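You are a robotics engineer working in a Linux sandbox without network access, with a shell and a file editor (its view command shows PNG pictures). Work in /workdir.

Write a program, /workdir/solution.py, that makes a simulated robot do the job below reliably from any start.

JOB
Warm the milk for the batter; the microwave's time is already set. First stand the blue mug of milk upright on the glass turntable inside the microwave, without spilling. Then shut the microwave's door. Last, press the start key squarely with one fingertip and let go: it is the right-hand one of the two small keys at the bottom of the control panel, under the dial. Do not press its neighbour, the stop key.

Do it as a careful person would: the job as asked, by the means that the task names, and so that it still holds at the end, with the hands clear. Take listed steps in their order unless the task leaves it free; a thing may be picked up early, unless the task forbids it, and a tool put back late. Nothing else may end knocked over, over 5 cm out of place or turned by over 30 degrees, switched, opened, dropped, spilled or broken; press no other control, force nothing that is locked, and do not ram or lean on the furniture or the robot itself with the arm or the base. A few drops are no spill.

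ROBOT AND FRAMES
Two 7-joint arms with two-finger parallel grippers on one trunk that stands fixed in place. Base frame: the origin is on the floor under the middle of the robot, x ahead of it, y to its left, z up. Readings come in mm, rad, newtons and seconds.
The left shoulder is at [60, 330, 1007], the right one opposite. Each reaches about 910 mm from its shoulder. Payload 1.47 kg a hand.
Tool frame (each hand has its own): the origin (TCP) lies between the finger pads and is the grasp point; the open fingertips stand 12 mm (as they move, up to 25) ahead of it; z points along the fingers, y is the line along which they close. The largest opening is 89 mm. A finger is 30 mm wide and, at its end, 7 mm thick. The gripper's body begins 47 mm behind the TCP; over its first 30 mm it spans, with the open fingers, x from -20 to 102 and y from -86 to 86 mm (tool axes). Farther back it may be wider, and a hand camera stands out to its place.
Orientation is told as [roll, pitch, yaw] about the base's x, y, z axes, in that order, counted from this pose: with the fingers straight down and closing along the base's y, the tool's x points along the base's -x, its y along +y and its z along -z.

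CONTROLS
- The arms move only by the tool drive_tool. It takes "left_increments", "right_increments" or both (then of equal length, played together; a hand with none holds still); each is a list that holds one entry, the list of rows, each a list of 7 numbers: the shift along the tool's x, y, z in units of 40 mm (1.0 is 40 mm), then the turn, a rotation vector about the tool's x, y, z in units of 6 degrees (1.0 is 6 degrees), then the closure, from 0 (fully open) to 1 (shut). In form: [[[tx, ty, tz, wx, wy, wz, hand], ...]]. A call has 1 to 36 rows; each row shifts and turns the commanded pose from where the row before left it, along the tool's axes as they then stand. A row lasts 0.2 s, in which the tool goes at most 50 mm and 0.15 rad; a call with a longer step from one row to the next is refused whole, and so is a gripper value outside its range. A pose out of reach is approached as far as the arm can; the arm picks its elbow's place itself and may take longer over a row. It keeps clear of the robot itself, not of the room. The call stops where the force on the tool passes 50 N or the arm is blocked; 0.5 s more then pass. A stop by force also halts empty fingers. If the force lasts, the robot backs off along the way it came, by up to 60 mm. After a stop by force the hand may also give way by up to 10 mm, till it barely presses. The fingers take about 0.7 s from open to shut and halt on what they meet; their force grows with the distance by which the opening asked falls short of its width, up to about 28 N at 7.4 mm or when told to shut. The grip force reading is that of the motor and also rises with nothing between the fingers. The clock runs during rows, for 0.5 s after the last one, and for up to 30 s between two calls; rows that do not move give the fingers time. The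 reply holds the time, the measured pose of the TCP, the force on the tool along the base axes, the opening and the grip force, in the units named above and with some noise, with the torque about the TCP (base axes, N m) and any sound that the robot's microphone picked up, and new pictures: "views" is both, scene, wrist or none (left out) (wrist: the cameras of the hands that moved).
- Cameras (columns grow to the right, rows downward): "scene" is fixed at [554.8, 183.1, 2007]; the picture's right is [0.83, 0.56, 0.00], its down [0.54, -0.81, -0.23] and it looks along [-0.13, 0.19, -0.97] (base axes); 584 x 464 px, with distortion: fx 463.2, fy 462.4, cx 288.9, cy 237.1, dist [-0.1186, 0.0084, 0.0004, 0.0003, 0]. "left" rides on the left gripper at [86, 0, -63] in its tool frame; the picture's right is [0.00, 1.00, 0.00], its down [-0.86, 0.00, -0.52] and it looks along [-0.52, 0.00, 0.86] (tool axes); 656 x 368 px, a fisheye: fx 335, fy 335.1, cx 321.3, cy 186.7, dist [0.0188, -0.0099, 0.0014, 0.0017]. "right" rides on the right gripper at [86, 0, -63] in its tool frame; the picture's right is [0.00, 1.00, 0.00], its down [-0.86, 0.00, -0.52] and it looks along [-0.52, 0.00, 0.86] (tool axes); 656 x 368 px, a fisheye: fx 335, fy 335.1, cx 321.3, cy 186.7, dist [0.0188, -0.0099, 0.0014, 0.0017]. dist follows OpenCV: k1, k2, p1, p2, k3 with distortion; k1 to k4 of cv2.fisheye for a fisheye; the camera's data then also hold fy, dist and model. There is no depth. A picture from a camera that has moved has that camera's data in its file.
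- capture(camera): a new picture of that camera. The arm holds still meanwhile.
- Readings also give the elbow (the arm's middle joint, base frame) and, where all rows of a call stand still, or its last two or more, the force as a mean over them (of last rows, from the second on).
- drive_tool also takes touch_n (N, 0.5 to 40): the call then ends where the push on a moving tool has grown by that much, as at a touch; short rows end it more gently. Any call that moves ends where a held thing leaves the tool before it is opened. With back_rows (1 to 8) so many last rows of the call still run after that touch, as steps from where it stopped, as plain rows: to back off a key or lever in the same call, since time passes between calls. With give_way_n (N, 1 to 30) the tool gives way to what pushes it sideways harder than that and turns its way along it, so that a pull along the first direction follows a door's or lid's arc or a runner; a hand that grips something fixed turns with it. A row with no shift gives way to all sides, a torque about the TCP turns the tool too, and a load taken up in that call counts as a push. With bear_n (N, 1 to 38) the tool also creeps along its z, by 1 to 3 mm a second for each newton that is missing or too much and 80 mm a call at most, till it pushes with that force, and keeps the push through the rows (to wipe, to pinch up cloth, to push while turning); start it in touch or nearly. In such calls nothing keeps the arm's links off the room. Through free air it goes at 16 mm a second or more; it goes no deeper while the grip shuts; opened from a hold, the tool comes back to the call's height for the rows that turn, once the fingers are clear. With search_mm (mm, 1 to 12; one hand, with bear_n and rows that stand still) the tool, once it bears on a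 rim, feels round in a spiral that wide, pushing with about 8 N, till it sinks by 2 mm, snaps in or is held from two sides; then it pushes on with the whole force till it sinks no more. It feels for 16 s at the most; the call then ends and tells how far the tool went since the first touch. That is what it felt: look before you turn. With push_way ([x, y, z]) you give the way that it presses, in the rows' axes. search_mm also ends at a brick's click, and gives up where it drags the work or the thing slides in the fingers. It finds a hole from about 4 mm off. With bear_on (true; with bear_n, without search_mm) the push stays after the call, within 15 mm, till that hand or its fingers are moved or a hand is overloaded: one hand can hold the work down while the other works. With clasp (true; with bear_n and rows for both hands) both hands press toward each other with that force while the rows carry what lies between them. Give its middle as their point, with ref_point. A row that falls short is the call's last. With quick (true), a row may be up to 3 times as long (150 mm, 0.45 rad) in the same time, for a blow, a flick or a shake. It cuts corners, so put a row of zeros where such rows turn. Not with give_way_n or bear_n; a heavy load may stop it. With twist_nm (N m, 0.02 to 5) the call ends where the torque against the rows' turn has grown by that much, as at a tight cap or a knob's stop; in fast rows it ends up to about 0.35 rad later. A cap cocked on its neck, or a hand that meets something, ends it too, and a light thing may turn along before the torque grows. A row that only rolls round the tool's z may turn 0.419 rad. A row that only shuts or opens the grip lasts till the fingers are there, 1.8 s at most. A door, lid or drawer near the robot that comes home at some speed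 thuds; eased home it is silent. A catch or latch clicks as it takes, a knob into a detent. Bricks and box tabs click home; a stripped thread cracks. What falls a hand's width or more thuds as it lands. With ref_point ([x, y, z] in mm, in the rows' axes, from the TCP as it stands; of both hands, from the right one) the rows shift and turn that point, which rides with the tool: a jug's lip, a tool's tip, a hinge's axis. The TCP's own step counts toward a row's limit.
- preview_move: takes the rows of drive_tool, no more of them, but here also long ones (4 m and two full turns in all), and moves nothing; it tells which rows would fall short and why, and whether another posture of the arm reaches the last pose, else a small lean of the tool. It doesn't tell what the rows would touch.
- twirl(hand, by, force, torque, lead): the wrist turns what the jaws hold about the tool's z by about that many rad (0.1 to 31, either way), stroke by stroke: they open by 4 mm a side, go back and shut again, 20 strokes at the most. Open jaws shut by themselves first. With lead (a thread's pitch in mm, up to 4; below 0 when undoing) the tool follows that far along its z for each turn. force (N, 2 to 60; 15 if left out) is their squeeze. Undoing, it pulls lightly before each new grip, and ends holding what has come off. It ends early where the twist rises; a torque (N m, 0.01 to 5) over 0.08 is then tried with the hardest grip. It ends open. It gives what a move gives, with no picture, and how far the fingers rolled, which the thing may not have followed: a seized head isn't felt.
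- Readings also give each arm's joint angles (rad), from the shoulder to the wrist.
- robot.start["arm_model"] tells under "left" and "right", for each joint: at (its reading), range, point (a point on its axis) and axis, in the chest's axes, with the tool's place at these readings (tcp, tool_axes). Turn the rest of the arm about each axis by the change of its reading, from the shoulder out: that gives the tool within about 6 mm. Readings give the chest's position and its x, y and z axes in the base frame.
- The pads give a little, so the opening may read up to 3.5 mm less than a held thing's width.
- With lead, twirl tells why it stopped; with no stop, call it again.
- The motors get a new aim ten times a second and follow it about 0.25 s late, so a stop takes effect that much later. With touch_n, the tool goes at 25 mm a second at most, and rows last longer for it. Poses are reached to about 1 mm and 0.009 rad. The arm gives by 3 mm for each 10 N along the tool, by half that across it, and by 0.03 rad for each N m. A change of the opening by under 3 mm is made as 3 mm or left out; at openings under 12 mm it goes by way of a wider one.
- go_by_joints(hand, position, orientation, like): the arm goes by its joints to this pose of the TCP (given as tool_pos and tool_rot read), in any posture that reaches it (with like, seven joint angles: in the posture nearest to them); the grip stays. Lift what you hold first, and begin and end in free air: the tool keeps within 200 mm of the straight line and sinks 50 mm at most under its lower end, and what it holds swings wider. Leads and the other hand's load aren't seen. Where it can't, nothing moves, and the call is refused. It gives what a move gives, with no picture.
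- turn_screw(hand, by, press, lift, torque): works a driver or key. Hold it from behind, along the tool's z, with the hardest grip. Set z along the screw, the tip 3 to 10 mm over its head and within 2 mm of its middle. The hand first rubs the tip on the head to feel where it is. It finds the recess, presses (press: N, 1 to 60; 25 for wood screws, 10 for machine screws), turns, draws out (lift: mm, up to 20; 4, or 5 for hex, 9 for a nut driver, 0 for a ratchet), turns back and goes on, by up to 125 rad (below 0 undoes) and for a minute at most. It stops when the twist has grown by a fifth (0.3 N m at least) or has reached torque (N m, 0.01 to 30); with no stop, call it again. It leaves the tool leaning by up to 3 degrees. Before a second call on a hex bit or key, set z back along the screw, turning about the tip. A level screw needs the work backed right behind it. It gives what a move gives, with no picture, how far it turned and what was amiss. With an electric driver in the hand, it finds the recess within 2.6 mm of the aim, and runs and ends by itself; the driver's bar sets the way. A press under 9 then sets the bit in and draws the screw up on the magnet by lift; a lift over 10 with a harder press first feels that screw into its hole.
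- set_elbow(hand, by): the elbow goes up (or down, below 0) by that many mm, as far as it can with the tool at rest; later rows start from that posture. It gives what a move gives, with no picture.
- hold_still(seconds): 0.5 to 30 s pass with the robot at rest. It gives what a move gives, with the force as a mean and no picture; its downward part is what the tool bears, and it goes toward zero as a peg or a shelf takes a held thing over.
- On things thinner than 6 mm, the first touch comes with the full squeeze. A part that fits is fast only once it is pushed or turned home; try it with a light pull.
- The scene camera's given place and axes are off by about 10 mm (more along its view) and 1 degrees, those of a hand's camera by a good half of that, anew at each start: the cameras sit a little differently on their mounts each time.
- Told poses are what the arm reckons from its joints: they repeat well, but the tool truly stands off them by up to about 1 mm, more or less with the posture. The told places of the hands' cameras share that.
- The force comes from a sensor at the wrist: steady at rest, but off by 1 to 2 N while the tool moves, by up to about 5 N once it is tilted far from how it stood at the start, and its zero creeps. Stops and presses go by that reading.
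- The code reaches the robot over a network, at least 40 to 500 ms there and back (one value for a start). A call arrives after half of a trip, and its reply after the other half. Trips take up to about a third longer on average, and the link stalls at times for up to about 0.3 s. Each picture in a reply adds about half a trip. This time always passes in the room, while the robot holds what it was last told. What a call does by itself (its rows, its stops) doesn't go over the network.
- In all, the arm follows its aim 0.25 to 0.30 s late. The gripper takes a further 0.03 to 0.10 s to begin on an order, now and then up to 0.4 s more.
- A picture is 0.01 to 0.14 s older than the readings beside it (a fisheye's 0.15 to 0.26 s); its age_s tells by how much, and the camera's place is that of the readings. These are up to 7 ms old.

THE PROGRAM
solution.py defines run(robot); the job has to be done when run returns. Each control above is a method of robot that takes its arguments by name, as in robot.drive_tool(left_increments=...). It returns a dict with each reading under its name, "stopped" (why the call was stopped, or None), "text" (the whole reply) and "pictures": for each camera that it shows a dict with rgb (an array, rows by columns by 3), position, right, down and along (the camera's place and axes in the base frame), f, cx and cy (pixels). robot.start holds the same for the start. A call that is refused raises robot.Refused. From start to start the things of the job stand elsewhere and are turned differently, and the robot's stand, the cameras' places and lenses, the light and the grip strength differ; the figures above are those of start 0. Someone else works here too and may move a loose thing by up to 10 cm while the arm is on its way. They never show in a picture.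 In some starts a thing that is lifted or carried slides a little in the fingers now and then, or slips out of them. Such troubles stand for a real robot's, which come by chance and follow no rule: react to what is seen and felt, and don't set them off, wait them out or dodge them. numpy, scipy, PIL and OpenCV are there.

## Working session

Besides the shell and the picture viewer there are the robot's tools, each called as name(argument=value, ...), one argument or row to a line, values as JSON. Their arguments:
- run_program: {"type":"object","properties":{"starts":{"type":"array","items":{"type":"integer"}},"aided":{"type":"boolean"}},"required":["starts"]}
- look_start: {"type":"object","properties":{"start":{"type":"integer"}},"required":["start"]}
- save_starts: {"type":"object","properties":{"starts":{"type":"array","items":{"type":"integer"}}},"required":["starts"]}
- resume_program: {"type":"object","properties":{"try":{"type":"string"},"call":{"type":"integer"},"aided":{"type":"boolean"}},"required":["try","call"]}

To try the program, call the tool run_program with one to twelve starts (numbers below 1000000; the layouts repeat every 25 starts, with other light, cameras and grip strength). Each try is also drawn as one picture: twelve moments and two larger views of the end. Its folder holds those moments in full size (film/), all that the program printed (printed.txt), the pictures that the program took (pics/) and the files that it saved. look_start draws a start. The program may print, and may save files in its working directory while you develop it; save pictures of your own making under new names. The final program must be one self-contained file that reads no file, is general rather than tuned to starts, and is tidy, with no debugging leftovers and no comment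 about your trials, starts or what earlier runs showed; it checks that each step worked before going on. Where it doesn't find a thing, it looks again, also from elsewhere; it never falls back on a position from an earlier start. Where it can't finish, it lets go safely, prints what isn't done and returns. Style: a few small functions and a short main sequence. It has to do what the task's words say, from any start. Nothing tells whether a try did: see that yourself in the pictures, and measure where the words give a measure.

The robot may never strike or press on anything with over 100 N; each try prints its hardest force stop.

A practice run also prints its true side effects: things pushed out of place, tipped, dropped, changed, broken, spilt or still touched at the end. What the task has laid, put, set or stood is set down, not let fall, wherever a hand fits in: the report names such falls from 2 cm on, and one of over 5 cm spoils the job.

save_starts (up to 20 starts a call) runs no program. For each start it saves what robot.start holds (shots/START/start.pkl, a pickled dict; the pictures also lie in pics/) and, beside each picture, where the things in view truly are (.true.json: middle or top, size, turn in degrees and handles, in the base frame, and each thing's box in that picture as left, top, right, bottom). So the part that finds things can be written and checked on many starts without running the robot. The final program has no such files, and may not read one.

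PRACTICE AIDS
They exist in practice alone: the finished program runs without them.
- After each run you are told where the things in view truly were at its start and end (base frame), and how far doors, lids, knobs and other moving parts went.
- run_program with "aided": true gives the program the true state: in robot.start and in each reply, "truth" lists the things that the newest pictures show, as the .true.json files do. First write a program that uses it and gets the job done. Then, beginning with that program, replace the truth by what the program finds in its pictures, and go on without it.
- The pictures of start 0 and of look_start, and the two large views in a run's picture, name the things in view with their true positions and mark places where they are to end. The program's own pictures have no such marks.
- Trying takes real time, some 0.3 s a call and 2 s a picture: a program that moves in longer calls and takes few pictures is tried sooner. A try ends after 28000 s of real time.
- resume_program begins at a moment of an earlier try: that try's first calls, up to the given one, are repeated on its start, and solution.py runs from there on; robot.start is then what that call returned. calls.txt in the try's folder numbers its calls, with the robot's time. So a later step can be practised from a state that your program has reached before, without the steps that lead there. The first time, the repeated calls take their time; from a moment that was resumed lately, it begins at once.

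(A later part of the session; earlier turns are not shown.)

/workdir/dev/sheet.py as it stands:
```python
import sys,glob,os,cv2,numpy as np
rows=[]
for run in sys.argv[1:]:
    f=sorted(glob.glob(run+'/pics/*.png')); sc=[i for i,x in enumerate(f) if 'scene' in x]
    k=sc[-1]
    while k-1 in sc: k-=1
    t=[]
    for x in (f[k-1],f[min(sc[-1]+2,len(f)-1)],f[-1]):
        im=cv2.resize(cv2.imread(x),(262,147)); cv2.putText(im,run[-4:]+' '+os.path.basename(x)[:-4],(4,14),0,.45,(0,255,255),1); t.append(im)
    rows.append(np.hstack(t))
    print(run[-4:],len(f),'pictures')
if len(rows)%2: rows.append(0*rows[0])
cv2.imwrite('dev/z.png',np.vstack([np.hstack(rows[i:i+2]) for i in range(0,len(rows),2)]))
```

View /workdir/dev/z.png

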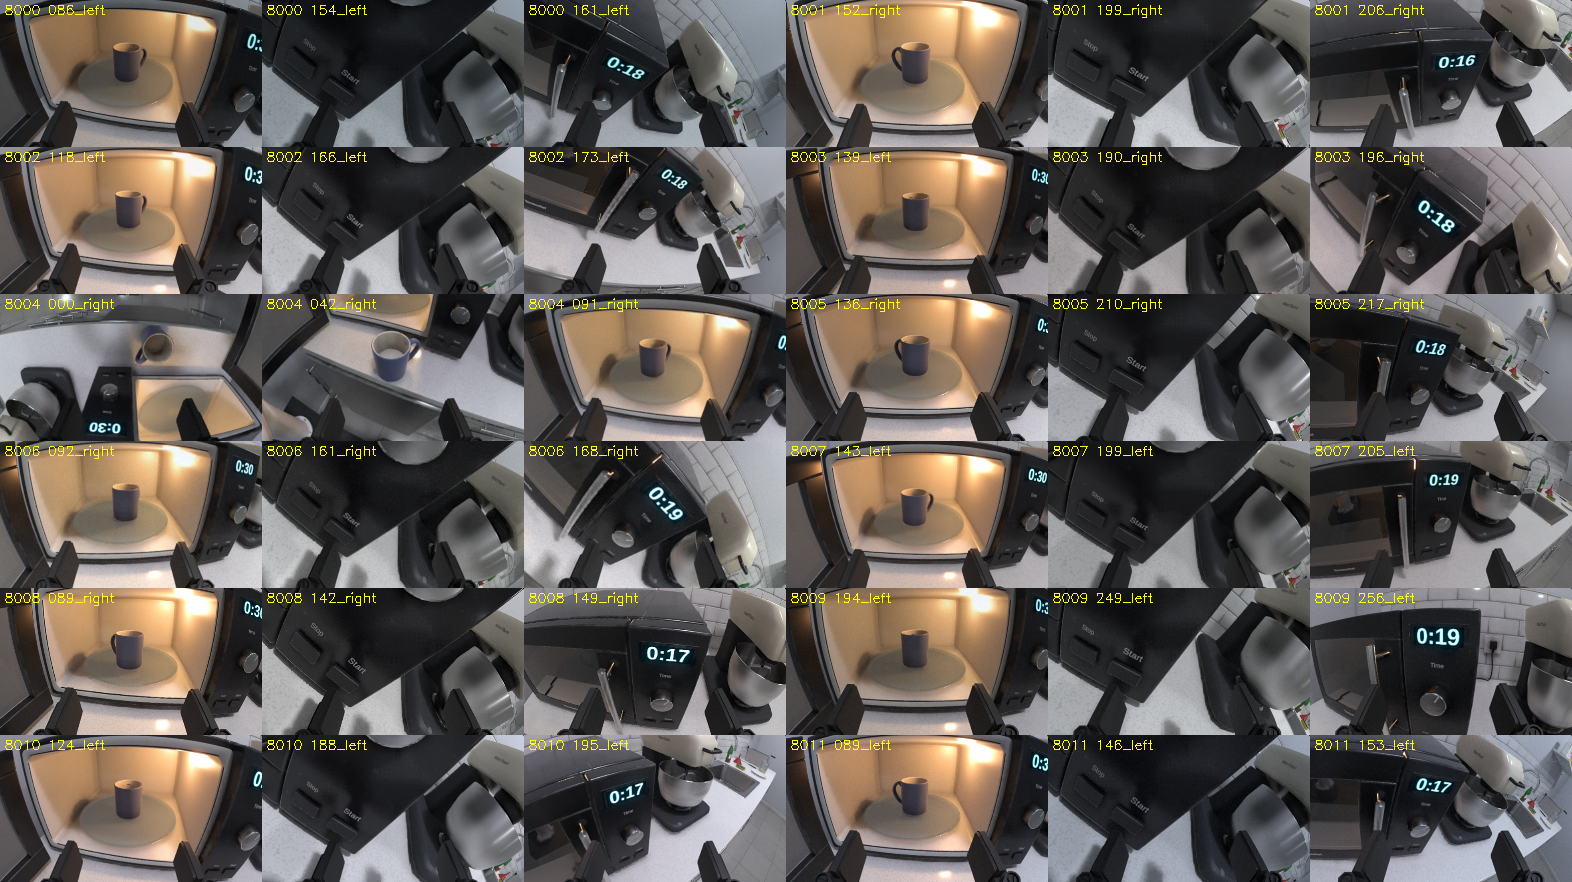

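run_program(
  starts=[8012,8013,8014,8015,8016,8017,8018,8019,8020,8021,8022,8023],
)

```text
start 8012: the program ran to its end; ended at 374 s after 157 calls; force stops 0; side effects: none; picture: runs/048_start8012/film.png
truly, at the start (base frame, mm): mug middle [506.0, -306.0, 957.0], turned 54.0 degrees; microwave plate top [898.0, -272.0, 962.0], turned -128.0 degrees; microwave door middle [732.0, 133.0, 1061.0], turned to 100.0 degrees (shut 0.0, open 100.0); microwave start button middle [584.0, -352.0, 959.0], slid to -0.0 (shut 0.0, open 2.0); microwave stop button middle [611.0, -318.0, 959.0], slid to -0.0 (shut 0.0, open 2.0); microwave time dial middle [590.0, -329.0, 1067.0], turned to 30.0 degrees (shut 0.0, open 330.0)
truly, at the end (base frame, mm): mug middle [902.0, -265.0, 1009.0], turned 57.0 degrees; microwave door middle [762.0, -153.0, 1061.0], turned to -0.0 degrees (shut 0.0, open 100.0); microwave start button middle [584.0, -352.0, 959.0], slid to -0.0 (shut 0.0, open 2.0); microwave stop button middle [611.0, -318.0, 959.0], slid to -0.0 (shut 0.0, open 2.0); microwave time dial middle [590.0, -329.0, 1067.0], turned to 30.0 degrees (shut 0.0, open 330.0); stand mixer beater middle [510.0, -637.0, 1036.0], turned to -0.0 degrees (shut 0.0, open 180.0)
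truly, parts that move: microwave door turns from 0 (shut) to 100 (open) degrees: 100 at the start, -0 to 100 on the way, -0 at the end; microwave start button slides from 0 (shut) to 2 (open) mm: -0 at the start, -0 to 1.9 on the way, -0 at the end; microwave stop button slides from 0 (shut) to 2 (open) mm: -0 at the start, -0 to -0 on the way, -0 at the end; microwave time dial turns from 0 (shut) to 330 (open) degrees: 30 at the start, 30 to 30 on the way, 30 at the end; stand mixer beater turns from 0 (shut) to 180 (open) degrees: -0 at the start, -0 to -0 on the way, -0 at the end; top kitchen unit drawer slides from 0 (shut) to 475 (open) mm: 0 at the start, 0 to 0 on the way, 0 at the end; stand mixer head turns from 0 (shut) to 50 (open) degrees: -0 at the start, -0 to -0 on the way, -0 at the end; second kitchen unit drawer slides from 0 (shut) to 475 (open) mm: 0 at the start, 0 to 0 on the way, 0 at the end

start 8013: the program ran to its end; ended at 289 s after 119 calls; force stops 0; side effects: none; picture: runs/048_start8013/film.png
truly, at the start (base frame, mm): mug middle [676.0, -133.0, 957.0], turned 6.0 degrees; microwave plate top [947.0, 136.0, 962.0], turned -87.0 degrees; microwave door middle [555.0, 330.0, 1061.0], turned to 100.0 degrees (shut 0.0, open 100.0); microwave start button middle [764.0, -132.0, 959.0], slid to -0.0 (shut 0.0, open 2.0); microwave stop button middle [761.0, -88.0, 959.0], slid to -0.0 (shut 0.0, open 2.0)
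truly, at the end (base frame, mm): mug middle [934.0, 130.0, 1009.0], turned 88.0 degrees; microwave door middle [766.0, 135.0, 1061.0], turned to -0.0 degrees (shut 0.0, open 100.0); microwave start button middle [764.0, -132.0, 959.0], slid to -0.0 (shut 0.0, open 2.0); microwave stop button middle [761.0, -88.0, 959.0], slid to -0.0 (shut 0.0, open 2.0); microwave time dial middle [754.0, -110.0, 1067.0], turned to 30.0 degrees (shut 0.0, open 330.0); stand mixer beater middle [896.0, -394.0, 1036.0], turned to -0.0 degrees (shut 0.0, open 180.0); mixer bowl middle [897.0, -413.0, 1026.0], turned -87.0 degrees; stand mixer head middle [977.0, -390.0, 1196.0], turned to -0.0 degrees (shut 0.0, open 50.0)
truly, parts that move: microwave door turns from 0 (shut) to 100 (open) degrees: 100 at the start, -0 to 100 on the way, -0 at the end; microwave start button slides from 0 (shut) to 2 (open) mm: -0 at the start, -0 to 2 on the way, -0 at the end; microwave stop button slides from 0 (shut) to 2 (open) mm: -0 at the start, -0 to -0 on the way, -0 at the end; microwave time dial turns from 0 (shut) to 330 (open) degrees: 30 at the start, 30 to 30 on the way, 30 at the end; stand mixer beater turns from 0 (shut) to 180 (open) degrees: -0 at the start, -0 to -0 on the way, -0 at the end; microwave turntable turns from 0 (shut) to 90 (open) degrees: 0 at the start, 0 to 214.2 on the way, 214.2 at the end; top kitchen unit drawer slides from 0 (shut) to 475 (open) mm: 0 at the start, 0 to 0 on the way, 0 at the end; stand mixer head turns from 0 (shut) to 50 (open) degrees: -0 at the start, -0 to -0 on the way, -0 at the end

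start 8014: the program ran to its end; ended at 384 s after 158 calls; force stops 0; side effects: none; picture: runs/048_start8014/film.png
truly, at the start (base frame, mm): mug middle [408.0, -545.0, 957.0], turned 116.0 degrees; microwave plate top [714.0, -636.0, 962.0], turned -141.0 degrees; microwave door middle [637.0, -206.0, 1061.0], turned to 100.0 degrees (shut 0.0, open 100.0); microwave start button middle [389.0, -648.0, 959.0], slid to -0.0 (shut 0.0, open 2.0); microwave stop button middle [423.0, -620.0, 959.0], slid to -0.0 (shut 0.0, open 2.0); microwave time dial middle [401.0, -627.0, 1067.0], turned to 30.0 degrees (shut 0.0, open 330.0)
truly, at the end (base frame, mm): mug middle [726.0, -629.0, 1009.0], turned 30.0 degrees; microwave plate top [714.0, -636.0, 962.0], turned -93.0 degrees; microwave door middle [606.0, -491.0, 1061.0], turned to -0.0 degrees (shut 0.0, open 100.0); microwave start button middle [389.0, -648.0, 959.0], slid to -0.0 (shut 0.0, open 2.0); microwave stop button middle [423.0, -620.0, 959.0], slid to -0.0 (shut 0.0, open 2.0); microwave time dial middle [401.0, -627.0, 1067.0], turned to 30.0 degrees (shut 0.0, open 330.0); stand mixer beater middle [256.0, -911.0, 1036.0], turned to -0.0 degrees (shut 0.0, open 180.0); mixer bowl middle [242.0, -922.0, 1026.0], turned -141.0 degrees; stand mixer head middle [308.0, -973.0, 1196.0], turned to -0.0 degrees (shut 0.0, open 50.0); microwave turntable middle [714.0, -636.0, 958.0], turned to 407.2 degrees (shut 0.0, open 90.0)
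truly, parts that move: microwave door turns from 0 (shut) to 100 (open) degrees: 100 at the start, -0 to 100 on the way, -0 at the end; microwave start button slides from 0 (shut) to 2 (open) mm: -0 at the start, -0 to 1.9 on the way, -0 at the end; microwave stop button slides from 0 (shut) to 2 (open) mm: -0 at the start, -0 to -0 on the way, -0 at the end; microwave time dial turns from 0 (shut) to 330 (open) degrees: 30 at the start, 30 to 30 on the way, 30 at the end; microwave turntable turns from 0 (shut) to 90 (open) degrees: 0 at the start, 0 to 407.2 on the way, 407.2 at the end; stand mixer beater turns from 0 (shut) to 180 (open) degrees: -0 at the start, -0 to -0 on the way, -0 at the end; stand mixer head turns from 0 (shut) to 50 (open) degrees: -0 at the start, -0 to -0 on the way, -0 at the end; top kitchen unit drawer slides from 0 (shut) to 475 (open) mm: 0 at the start, 0 to 0 on the way, 0 at the end

start 8015: the program ran to its end; ended at 431 s after 168 calls; force stops 0; side effects: none; picture: runs/048_start8015/film.png
truly, at the start (base frame, mm): mug middle [372.0, -508.0, 957.0], turned 17.0 degrees; microwave plate top [761.0, -523.0, 962.0], turned -135.0 degrees; microwave door middle [640.0, -103.0, 1061.0], turned to 100.0 degrees (shut 0.0, open 100.0); microwave start button middle [439.0, -568.0, 959.0], slid to -0.0 (shut 0.0, open 2.0); microwave stop button middle [470.0, -537.0, 959.0], slid to -0.0 (shut 0.0, open 2.0); microwave time dial middle [448.0, -546.0, 1067.0], turned to 30.0 degrees (shut 0.0, open 330.0); stand mixer beater middle [334.0, -843.0, 1036.0], turned to -0.0 degrees (shut 0.0, open 180.0); mixer bowl middle [321.0, -856.0, 1026.0], turned -135.0 degrees; stand mixer head middle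 [391.0, -900.0, 1196.0], turned to -0.0 degrees (shut 0.0, open 50.0)
truly, at the end (base frame, mm): mug middle [767.0, -506.0, 1009.0], turned 96.0 degrees; microwave plate top [761.0, -523.0, 962.0], turned -9.0 degrees; microwave door middle [638.0, -390.0, 1061.0], turned to -0.0 degrees (shut 0.0, open 100.0); microwave start button middle [439.0, -568.0, 959.0], slid to -0.0 (shut 0.0, open 2.0); microwave stop button middle [470.0, -537.0, 959.0], slid to -0.0 (shut 0.0, open 2.0); microwave time dial middle [448.0, -546.0, 1067.0], turned to 30.0 degrees (shut 0.0, open 330.0)
truly, parts that move: microwave door turns from 0 (shut) to 100 (open) degrees: 100 at the start, -0 to 100 on the way, -0 at the end; microwave start button slides from 0 (shut) to 2 (open) mm: -0 at the start, -0 to 2 on the way, -0 at the end; microwave stop button slides from 0 (shut) to 2 (open) mm: -0 at the start, -0 to -0 on the way, -0 at the end; microwave time dial turns from 0 (shut) to 330 (open) degrees: 30 at the start, 30 to 30 on the way, 30 at the end; stand mixer beater turns from 0 (shut) to 180 (open) degrees: -0 at the start, -0 to -0 on the way, -0 at the end; stand mixer head turns from 0 (shut) to 50 (open) degrees: -0 at the start, -0 to -0 on the way, -0 at the end; top kitchen unit drawer slides from 0 (shut) to 475 (open) mm: 0 at the start, 0 to 0 on the way, 0 at the end; microwave turntable turns from 0 (shut) to 90 (open) degrees: 0 at the start, 0 to 237.9 on the way, 237.9 at the end

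start 8016: the program ran to its end; ended at 388 s after 173 calls; force stops 0; side effects: none; picture: runs/048_start8016/film.png
truly, at the start (base frame, mm): mug middle [200.0, -753.0, 957.0], turned 48.0 degrees; microwave plate top [687.0, -701.0, 962.0], turned -141.0 degrees; microwave door middle [615.0, -270.0, 1061.0], turned to 100.0 degrees (shut 0.0, open 100.0); microwave start button middle [362.0, -709.0, 959.0], slid to -0.0 (shut 0.0, open 2.0); microwave stop button middle [397.0, -682.0, 959.0], slid to -0.0 (shut 0.0, open 2.0); microwave time dial middle [374.0, -688.0, 1067.0], turned to 30.0 degrees (shut 0.0, open 330.0)
truly, at the end (base frame, mm): mug middle [705.0, -696.0, 1009.0], turned 21.0 degrees; microwave plate top [687.0, -701.0, 962.0], turned -116.0 degrees; microwave door middle [581.0, -555.0, 1061.0], turned to -0.0 degrees (shut 0.0, open 100.0); microwave start button middle [362.0, -709.0, 959.0], slid to -0.0 (shut 0.0, open 2.0); microwave stop button middle [397.0, -682.0, 959.0], slid to -0.0 (shut 0.0, open 2.0); microwave time dial middle [374.0, -688.0, 1067.0], turned to 30.0 degrees (shut 0.0, open 330.0); stand mixer beater middle [227.0, -970.0, 1036.0], turned to -0.0 degrees (shut 0.0, open 180.0); mixer bowl middle [212.0, -982.0, 1026.0], turned -141.0 degrees; stand mixer head middle [277.0, -1033.0, 1196.0], turned to -0.0 degrees (shut 0.0, open 50.0); stand mixer middle [270.0, -1025.0, 1022.0], turned -141.0 degrees
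truly, parts that move: microwave door turns from 0 (shut) to 100 (open) degrees: 100 at the start, -0 to 100 on the way, -0 at the end; microwave start button slides from 0 (shut) to 2 (open) mm: -0 at the start, -0 to 1.7 on the way, -0 at the end; microwave stop button slides from 0 (shut) to 2 (open) mm: -0 at the start, -0 to -0 on the way, -0 at the end; microwave time dial turns from 0 (shut) to 330 (open) degrees: 30 at the start, 30 to 30 on the way, 30 at the end; stand mixer head turns from 0 (shut) to 50 (open) degrees: -0 at the start, -0 to -0 on the way, -0 at the end; stand mixer beater turns from 0 (shut) to 180 (open) degrees: -0 at the start, -0 to -0 on the way, -0 at the end; top kitchen unit drawer slides from 0 (shut) to 475 (open) mm: 0 at the start, 0 to 0 on the way, 0 at the end; second kitchen unit drawer slides from 0 (shut) to 475 (open) mm: 0 at the start, 0 to 0 on the way, 0 at the end

start 8017: the program ran to its end; ended at 159 s after 80 calls; force stops 0; side effects: none; picture: runs/048_start8017/film.png
truly, at the start (base frame, mm): mug middle [417.0, 90.0, 957.0], turned 63.0 degrees; microwave plate top [672.0, 254.0, 962.0], turned -87.0 degrees; microwave door middle [282.0, 450.0, 1061.0], turned to 100.0 degrees (shut 0.0, open 100.0); microwave start button middle [488.0, -13.0, 959.0], slid to -0.0 (shut 0.0, open 2.0); microwave stop button middle [486.0, 31.0, 959.0], slid to -0.0 (shut 0.0, open 2.0); microwave time dial middle [478.0, 9.0, 1067.0], turned to 30.0 degrees (shut 0.0, open 330.0); stand mixer beater middle [618.0, -276.0, 1036.0], turned to -0.0 degrees (shut 0.0, open 180.0)
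truly, at the end (base frame, mm): mug middle [678.0, 273.0, 1009.0], turned 63.0 degrees; microwave plate top [672.0, 254.0, 962.0], turned -87.0 degrees; microwave door middle [282.0, 450.0, 1061.0], turned to 100.0 degrees (shut 0.0, open 100.0); microwave start button middle [488.0, -13.0, 959.0], slid to -0.0 (shut 0.0, open 2.0); microwave stop button middle [486.0, 31.0, 959.0], slid to -0.0 (shut 0.0, open 2.0); microwave time dial middle [478.0, 9.0, 1067.0], turned to 30.0 degrees (shut 0.0, open 330.0); microwave turntable middle [672.0, 254.0, 958.0], turned to 0.0 degrees (shut 0.0, open 90.0)
truly, parts that move: microwave door turns from 0 (shut) to 100 (open) degrees: 100 at the start, 100 to 100 on the way, 100 at the end; microwave start button slides from 0 (shut) to 2 (open) mm: -0 at the start, -0 to -0 on the way, -0 at the end; microwave stop button slides from 0 (shut) to 2 (open) mm: -0 at the start, -0 to -0 on the way, -0 at the end; microwave time dial turns from 0 (shut) to 330 (open) degrees: 30 at the start, 30 to 30 on the way, 30 at the end; stand mixer beater turns from 0 (shut) to 180 (open) degrees: -0 at the start, -0 to -0 on the way, -0 at the end; stand mixer head turns from 0 (shut) to 50 (open) degrees: -0 at the start, -0 to -0 on the way, -0 at the end; microwave turntable turns from 0 (shut) to 90 (open) degrees: 0 at the start, 0 to 0 on the way, 0 at the end
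Not done: shutting the door, pressing the start key; the robot's shoulder stands in the door's swing.

start 8018: the program ran to its end; ended at 422 s after 174 calls; force stops 0; side effects: none; picture: runs/048_start8018/film.png
truly, at the start (base frame, mm): mug middle [725.0, -248.0, 957.0], turned -159.0 degrees; microwave plate top [940.0, 212.0, 962.0], turned -84.0 degrees; microwave door middle [538.0, 382.0, 1061.0], turned to 100.0 degrees (shut 0.0, open 100.0); microwave start button middle [773.0, -66.0, 959.0], slid to -0.0 (shut 0.0, open 2.0); microwave stop button middle [768.0, -23.0, 959.0], slid to -0.0 (shut 0.0, open 2.0)
truly, at the end (base frame, mm): mug middle [934.0, 206.0, 1009.0], turned -10.0 degrees; microwave door middle [760.0, 201.0, 1061.0], turned to -0.0 degrees (shut 0.0, open 100.0); microwave start button middle [773.0, -66.0, 959.0], slid to -0.0 (shut 0.0, open 2.0); microwave stop button middle [768.0, -23.0, 959.0], slid to -0.0 (shut 0.0, open 2.0); microwave time dial middle [762.0, -45.0, 1067.0], turned to 30.0 degrees (shut 0.0, open 330.0); stand mixer beater middle [921.0, -321.0, 1036.0], turned to -0.0 degrees (shut 0.0, open 180.0); mixer bowl middle [923.0, -339.0, 1026.0], turned -84.0 degrees; stand mixer head middle [1001.0, -312.0, 1196.0], turned to -0.0 degrees (shut 0.0, open 50.0); microwave turntable middle [940.0, 212.0, 958.0], turned to 400.2 degrees (shut 0.0, open 90.0)
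truly, parts that move: microwave door turns from 0 (shut) to 100 (open) degrees: 100 at the start, -0 to 100 on the way, -0 at the end; microwave start button slides from 0 (shut) to 2 (open) mm: -0 at the start, -0 to 2 on the way, -0 at the end; microwave stop button slides from 0 (shut) to 2 (open) mm: -0 at the start, -0 to -0 on the way, -0 at the end; microwave time dial turns from 0 (shut) to 330 (open) degrees: 30 at the start, 30 to 30 on the way, 30 at the end; stand mixer beater turns from 0 (shut) to 180 (open) degrees: -0 at the start, -0 to -0 on the way, -0 at the end; stand mixer head turns from 0 (shut) to 50 (open) degrees: -0 at the start, -0 to -0 on the way, -0 at the end; top kitchen unit drawer slides from 0 (shut) to 475 (open) mm: 0 at the start, 0 to 0 on the way, 0 at the end; second kitchen unit drawer slides from 0 (shut) to 475 (open) mm: 0 at the start, 0 to 0 on the way, 0 at the end

start 8019: the program ran to its end; ended at 347 s after 152 calls; force stops 0; side effects: none; picture: runs/048_start8019/film.png
truly, at the start (base frame, mm): mug middle [487.0, 69.0, 957.0], turned 148.0 degrees; microwave plate top [775.0, 174.0, 962.0], turned -94.0 degrees; microwave door middle [410.0, 415.0, 1061.0], turned to 100.0 degrees (shut 0.0, open 100.0); microwave start button middle [560.0, -69.0, 959.0], slid to -0.0 (shut 0.0, open 2.0); microwave stop button middle [563.0, -25.0, 959.0], slid to -0.0 (shut 0.0, open 2.0); microwave time dial middle [553.0, -47.0, 1067.0], turned to 30.0 degrees (shut 0.0, open 330.0); stand mixer beater middle [659.0, -346.0, 1036.0], turned to -0.0 degrees (shut 0.0, open 180.0); mixer bowl middle [658.0, -365.0, 1026.0], turned -94.0 degrees
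truly, at the end (base frame, mm): mug middle [783.0, 194.0, 1009.0], turned 59.0 degrees; microwave door middle [596.0, 196.0, 1061.0], turned to -0.0 degrees (shut 0.0, open 100.0); microwave start button middle [560.0, -69.0, 959.0], slid to -0.0 (shut 0.0, open 2.0); microwave stop button middle [563.0, -25.0, 959.0], slid to -0.0 (shut 0.0, open 2.0); microwave time dial middle [553.0, -47.0, 1067.0], turned to 30.0 degrees (shut 0.0, open 330.0); microwave turntable middle [775.0, 174.0, 958.0], turned to 406.6 degrees (shut 0.0, open 90.0)
truly, parts that move: microwave door turns from 0 (shut) to 100 (open) degrees: 100 at the start, -0 to 100 on the way, -0 at the end; microwave start button slides from 0 (shut) to 2 (open) mm: -0 at the start, -0 to 1.6 on the way, -0 at the end; microwave stop button slides from 0 (shut) to 2 (open) mm: -0 at the start, -0 to -0 on the way, -0 at the end; microwave time dial turns from 0 (shut) to 330 (open) degrees: 30 at the start, 30 to 30 on the way, 30 at the end; stand mixer beater turns from 0 (shut) to 180 (open) degrees: -0 at the start, -0 to -0 on the way, -0 at the end; stand mixer head turns from 0 (shut) to 50 (open) degrees: -0 at the start, -0 to -0 on the way, -0 at the end; microwave turntable turns from 0 (shut) to 90 (open) degrees: 0 at the start, 0 to 406.6 on the way, 406.6 at the end; top kitchen unit drawer slides from 0 (shut) to 475 (open) mm: 0 at the start, 0 to 0 on the way, 0 at the end

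start 8020: the program ran to its end; ended at 342 s after 129 calls; force stops 0; side effects: none; picture: runs/048_start8020/film.png
truly, at the start (base frame, mm): mug middle [408.0, -610.0, 957.0], turned 47.0 degrees; microwave plate top [790.0, -621.0, 962.0], turned -138.0 degrees; microwave door middle [693.0, -196.0, 1061.0], turned to 100.0 degrees (shut 0.0, open 100.0); microwave start button middle [467.0, -649.0, 959.0], slid to -0.0 (shut 0.0, open 2.0); microwave stop button middle [499.0, -619.0, 959.0], slid to -0.0 (shut 0.0, open 2.0); microwave time dial middle [477.0, -628.0, 1067.0], turned to 30.0 degrees (shut 0.0, open 330.0)
truly, at the end (base frame, mm): mug middle [780.0, -608.0, 1009.0], turned 107.0 degrees; microwave plate top [790.0, -621.0, 962.0], turned -48.0 degrees; microwave door middle [675.0, -482.0, 1061.0], turned to -0.0 degrees (shut 0.0, open 100.0); microwave start button middle [467.0, -649.0, 959.0], slid to -0.0 (shut 0.0, open 2.0); microwave stop button middle [499.0, -619.0, 959.0], slid to -0.0 (shut 0.0, open 2.0); microwave time dial middle [477.0, -628.0, 1067.0], turned to 30.0 degrees (shut 0.0, open 330.0); stand mixer beater middle [347.0, -918.0, 1036.0], turned to -0.0 degrees (shut 0.0, open 180.0); mixer bowl middle [333.0, -930.0, 1026.0], turned -138.0 degrees; stand mixer head middle [401.0, -977.0, 1196.0], turned to -0.0 degrees (shut 0.0, open 50.0); stand mixer middle [394.0, -970.0, 1022.0], turned -138.0 degrees
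truly, parts that move: microwave door turns from 0 (shut) to 100 (open) degrees: 100 at the start, -0 to 100 on the way, -0 at the end; microwave start button slides from 0 (shut) to 2 (open) mm: -0 at the start, -0 to 1.3 on the way, -0 at the end; microwave stop button slides from 0 (shut) to 2 (open) mm: -0 at the start, -0 to -0 on the way, -0 at the end; microwave time dial turns from 0 (shut) to 330 (open) degrees: 30 at the start, 30 to 30 on the way, 30 at the end; stand mixer beater turns from 0 (shut) to 180 (open) degrees: -0 at the start, -0 to -0 on the way, -0 at the end; stand mixer head turns from 0 (shut) to 50 (open) degrees: -0 at the start, -0 to -0 on the way, -0 at the end; top kitchen unit drawer slides from 0 (shut) to 475 (open) mm: 0 at the start, 0 to 0 on the way, 0 at the end; microwave turntable turns from 0 (shut) to 90 (open) degrees: 0 at the start, 0 to 217.8 on the way, 217.8 at the end

start 8021: the program ran to its end; ended at 461 s after 190 calls; force stops 0; side effects: none; picture: runs/048_start8021/film.png
truly, at the start (base frame, mm): mug middle [736.0, -160.0, 957.0], turned 174.0 degrees; microwave plate top [966.0, 244.0, 962.0], turned -84.0 degrees; microwave door middle [564.0, 415.0, 1061.0], turned to 100.0 degrees (shut 0.0, open 100.0); microwave start button middle [798.0, -34.0, 959.0], slid to -0.0 (shut 0.0, open 2.0); microwave stop button middle [793.0, 10.0, 959.0], slid to -0.0 (shut 0.0, open 2.0)
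truly, at the end (base frame, mm): mug middle [969.0, 248.0, 1009.0], turned 22.0 degrees; microwave door middle [786.0, 233.0, 1061.0], turned to -0.0 degrees (shut 0.0, open 100.0); microwave start button middle [798.0, -34.0, 959.0], slid to -0.0 (shut 0.0, open 2.0); microwave stop button middle [793.0, 10.0, 959.0], slid to -0.0 (shut 0.0, open 2.0); microwave time dial middle [787.0, -13.0, 1067.0], turned to 30.0 degrees (shut 0.0, open 330.0); stand mixer beater middle [945.0, -289.0, 1036.0], turned to -0.0 degrees (shut 0.0, open 180.0); mixer bowl middle [947.0, -307.0, 1026.0], turned -84.0 degrees; stand mixer head middle [1025.0, -280.0, 1196.0], turned to -0.0 degrees (shut 0.0, open 50.0)
truly, parts that move: microwave door turns from 0 (shut) to 100 (open) degrees: 100 at the start, -0 to 100 on the way, -0 at the end; microwave start button slides from 0 (shut) to 2 (open) mm: -0 at the start, -0 to 2 on the way, -0 at the end; microwave stop button slides from 0 (shut) to 2 (open) mm: -0 at the start, -0 to -0 on the way, -0 at the end; microwave time dial turns from 0 (shut) to 330 (open) degrees: 30 at the start, 30 to 30 on the way, 30 at the end; stand mixer beater turns from 0 (shut) to 180 (open) degrees: -0 at the start, -0 to -0 on the way, -0 at the end; stand mixer head turns from 0 (shut) to 50 (open) degrees: -0 at the start, -0 to -0 on the way, -0 at the end; top kitchen unit drawer slides from 0 (shut) to 475 (open) mm: 0 at the start, 0 to 0 on the way, 0 at the end; second kitchen unit drawer slides from 0 (shut) to 475 (open) mm: 0 at the start, 0 to 0 on the way, 0 at the end

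start 8022: the program ran to its end; ended at 141 s after 69 calls; force stops 0; side effects: none; picture: runs/048_start8022/film.png
truly, at the start (base frame, mm): mug middle [392.0, 1.0, 957.0], turned -62.0 degrees; microwave plate top [643.0, 189.0, 962.0], turned -92.0 degrees; microwave door middle [270.0, 416.0, 1061.0], turned to 100.0 degrees (shut 0.0, open 100.0); microwave start button middle [438.0, -62.0, 959.0], slid to -0.0 (shut 0.0, open 2.0); microwave stop button middle [439.0, -18.0, 959.0], slid to -0.0 (shut 0.0, open 2.0); microwave time dial middle [429.0, -40.0, 1067.0], turned to 30.0 degrees (shut 0.0, open 330.0); stand mixer beater middle [546.0, -336.0, 1036.0], turned to -0.0 degrees (shut 0.0, open 180.0); mixer bowl middle [546.0, -354.0, 1026.0], turned -92.0 degrees; stand mixer head middle [627.0, -339.0, 1196.0], turned to -0.0 degrees (shut 0.0, open 50.0)
truly, at the end (base frame, mm): mug middle [660.0, 189.0, 1009.0], turned -40.0 degrees; microwave plate top [643.0, 189.0, 962.0], turned -92.0 degrees; microwave door middle [270.0, 416.0, 1061.0], turned to 100.0 degrees (shut 0.0, open 100.0); microwave start button middle [438.0, -62.0, 959.0], slid to -0.0 (shut 0.0, open 2.0); microwave stop button middle [439.0, -18.0, 959.0], slid to -0.0 (shut 0.0, open 2.0); microwave time dial middle [429.0, -40.0, 1067.0], turned to 30.0 degrees (shut 0.0, open 330.0); microwave turntable middle [643.0, 189.0, 958.0], turned to 0.0 degrees (shut 0.0, open 90.0)
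truly, parts that move: microwave door turns from 0 (shut) to 100 (open) degrees: 100 at the start, 100 to 100 on the way, 100 at the end; microwave start button slides from 0 (shut) to 2 (open) mm: -0 at the start, -0 to -0 on the way, -0 at the end; microwave stop button slides from 0 (shut) to 2 (open) mm: -0 at the start, -0 to -0 on the way, -0 at the end; microwave time dial turns from 0 (shut) to 330 (open) degrees: 30 at the start, 30 to 30 on the way, 30 at the end; stand mixer beater turns from 0 (shut) to 180 (open) degrees: -0 at the start, -0 to -0 on the way, -0 at the end; stand mixer head turns from 0 (shut) to 50 (open) degrees: -0 at the start, -0 to -0 on the way, -0 at the end; microwave turntable turns from 0 (shut) to 90 (open) degrees: 0 at the start, 0 to 0 on the way, 0 at the end
Not done: shutting the door, pressing the start key; the robot's shoulder stands in the door's swing.

start 8023: the program ran to its end; ended at 382 s after 158 calls; force stops 0; side effects: none; picture: runs/048_start8023/film.png
truly, at the start (base frame, mm): mug middle [648.0, -394.0, 957.0], turned -5.0 degrees; microwave plate top [906.0, 152.0, 962.0], turned -90.0 degrees; microwave door middle [525.0, 367.0, 1061.0], turned to 100.0 degrees (shut 0.0, open 100.0); microwave start button middle [709.0, -105.0, 959.0], slid to -0.0 (shut 0.0, open 2.0); microwave stop button middle [709.0, -61.0, 959.0], slid to -0.0 (shut 0.0, open 2.0); microwave time dial middle [700.0, -83.0, 1067.0], turned to 30.0 degrees (shut 0.0, open 330.0)
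truly, at the end (base frame, mm): mug middle [914.0, 150.0, 1009.0], turned 41.0 degrees; microwave plate top [906.0, 152.0, 962.0], turned -40.0 degrees; microwave door middle [725.0, 161.0, 1061.0], turned to -0.0 degrees (shut 0.0, open 100.0); microwave start button middle [709.0, -105.0, 959.0], slid to -0.0 (shut 0.0, open 2.0); microwave stop button middle [709.0, -61.0, 959.0], slid to -0.0 (shut 0.0, open 2.0); microwave time dial middle [700.0, -83.0, 1067.0], turned to 30.0 degrees (shut 0.0, open 330.0); stand mixer beater middle [827.0, -375.0, 1036.0], turned to -0.0 degrees (shut 0.0, open 180.0); mixer bowl middle [826.0, -393.0, 1026.0], turned -90.0 degrees; stand mixer head middle [907.0, -375.0, 1196.0], turned to -0.0 degrees (shut 0.0, open 50.0); microwave turntable middle [906.0, 152.0, 958.0], turned to 410.5 degrees (shut 0.0, open 90.0)
truly, parts that move: microwave door turns from 0 (shut) to 100 (open) degrees: 100 at the start, -0 to 100 on the way, -0 at the end; microwave start button slides from 0 (shut) to 2 (open) mm: -0 at the start, -0 to 2 on the way, -0 at the end; microwave stop button slides from 0 (shut) to 2 (open) mm: -0 at the start, -0 to -0 on the way, -0 at the end; microwave time dial turns from 0 (shut) to 330 (open) degrees: 30 at the start, 30 to 30 on the way, 30 at the end; microwave turntable turns from 0 (shut) to 90 (open) degrees: 0 at the start, 0 to 410.5 on the way, 410.5 at the end; stand mixer beater turns from 0 (shut) to 180 (open) degrees: -0 at the start, -0 to -0 on the way, -0 at the end; stand mixer head turns from 0 (shut) to 50 (open) degrees: -0 at the start, -0 to -0 on the way, -0 at the end; stand mixer speed dial turns from 0 (shut) to 120 (open) degrees: 0 at the start, 0 to 0 on the way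, 0 at the end
```

```bash
cd /workdir; python3 dev/sheet.py runs/048_*; for f in dev/probe1.py dev/probe2.py dev/probe3.py; do echo "== $f"; head -c 1500 $f; done; ls -d runs/*start4 runs/*start17 runs/*start22 runs/*start104 runs/*start117 runs/*start122 2>/dev/null
```

```text
8012 17 pictures
8013 15 pictures
8014 17 pictures
8015 17 pictures
8016 17 pictures
8017 10 pictures
8018 17 pictures
8019 17 pictures
8020 15 pictures
8021 19 pictures
8022 10 pictures
8023 17 pictures
== dev/probe1.py
def near_hinge(world,last_angle,count):
    draw = lambda low, high: RNG.uniform(low, high, count)
    first_angle = DOOR_OPEN
    radius, height = draw(150, 300), draw(1165, 1180)
    pitch, roll = rad(draw(30, 90)), rad(90) * RNG.integers(-2, 3, count)
    first = rad(draw(-150, 130)); last=first
    spots = through([(first_angle, first, 25), (first_angle, first, 0), (last_angle, last, 0)], [2, 12])
    angle, heading, away = np.moveaxis(spots, -1, 0)
    tools = tool_pose((0, -radius[:, None], height[:, None]), heading + angle, pitch[:, None], roll[:, None])
    tools = tools @ shift(z=-fingertip_reach(0))
    fingers = finger_balls(0)
    centres = apply(tools, fingers[:, :3])
    foremost = np.where(centres[..., 2] < DOOR_TOP, centres[..., 0] + fingers[:, 3], -np.inf).max(-1)
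    doors = door_pose(world.oven, angle)
    paths = doors @ shift(-foremost - away) @ tools
    return Options(paths, (320-radius)/300, 0.0, joined(placed(DOOR, doors), placed(MUG, world.mug)), [0])
def candidates(w):
    o=near_hinge(w,rad(68),600); costs=np.array([c+hand_cost(w,o,i) for i,c in enumerate(o.costs)])
    picks=np.resize(np.flatnonzero(np.isfinite(costs)),9000)
    q=RNG.uniform(JOINT_LOW,JOINT_HIGH,(9000,7))
    for _ in range(25): q=step_toward('left',np.clip(q,JOINT_LOW+.05,JOINT_HIGH-.05),o.paths[picks,0])[0]
    tr,al=follow('left',q,o.paths[picks]); picks=picks[al]; best={}
    keep=LINK_RADII.copy(); LINK_RADII[LINK_OF_BALL==0]-=30
    for k in range(len(picks)):
        c=cos== dev/probe2.py

def run(robot):
    spy=Spy(robot); rig=Rig(spy)
    like=np.array([1.3892193775603408, 0.656842377810908, -1.070204739474679, 2.5188269676836614, 1.3788651784339463, -1.0554662755162965, -0.11836633172711532]); q0=rig.q['right'].copy(); print(q0)
    for f in (.5,1,.5,0,.75,0,1,0,1):
        ok=rig.hop('right',q0+(like-q0)*f); print(f,ok,rig.q['right'])
        if not ok: break
== dev/probe3.py


def run(robot):
    np.set_printoptions(precision=2,suppress=True,linewidth=170)
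    rig=Rig(robot); pics={}; T={}
    for c in ('scene','right','left'):
        r=robot.capture(camera=c); pics[c]=r['pictures'][c]
        for t in r.get('truth',[]): T[t['name']]=t
    p=np.array(T['microwave door']['pivot'][:2]); d=np.array([389,-648])-p
    oven=upright(*p,0,np.arctan2(d[1],d[0])-np.arctan2(-453.4,-1.2))
    mounts={c:np.zeros(6) for c in MOUNT_PLAY}
    w=World(oven,rad(100),oven@shift(*TURNTABLE),rig.q,{},TRUNK,[],mounts)
    w.rest={h:rest_posture(w,h) for h in SIDE}; w.door=0.
    b,f=Rig.begin,still_fits
    def begin(s,w,plan,c=0.):
        r=b(s,w,plan,c); print('plan',plan.hand,'%.1f'%plan.cost,plan.start,'got',s.q[plan.hand],r); return r
    def fits(w,h,o,i):
        r=f(w,h,o,i); t,a=follow(h,w.q[h][None],o.paths[[i]])
        print('  fits',r,len(a),len(a) and [x.min().round() for x in arm_room(h,t[0],89,w.all_solids(),w.rest[OTHER[h]])]); return r
    Rig.begin=begin; globals()['still_fits']=fits
    globals()['press_key']=lambda *a:False
    try: press_start(rig,w)
    except Failed as e: print(e)
runs/007_start17
runs/007_start22
runs/007_start4
runs/008_start17
runs/012_start17
runs/015_start104
runs/015_start117
```

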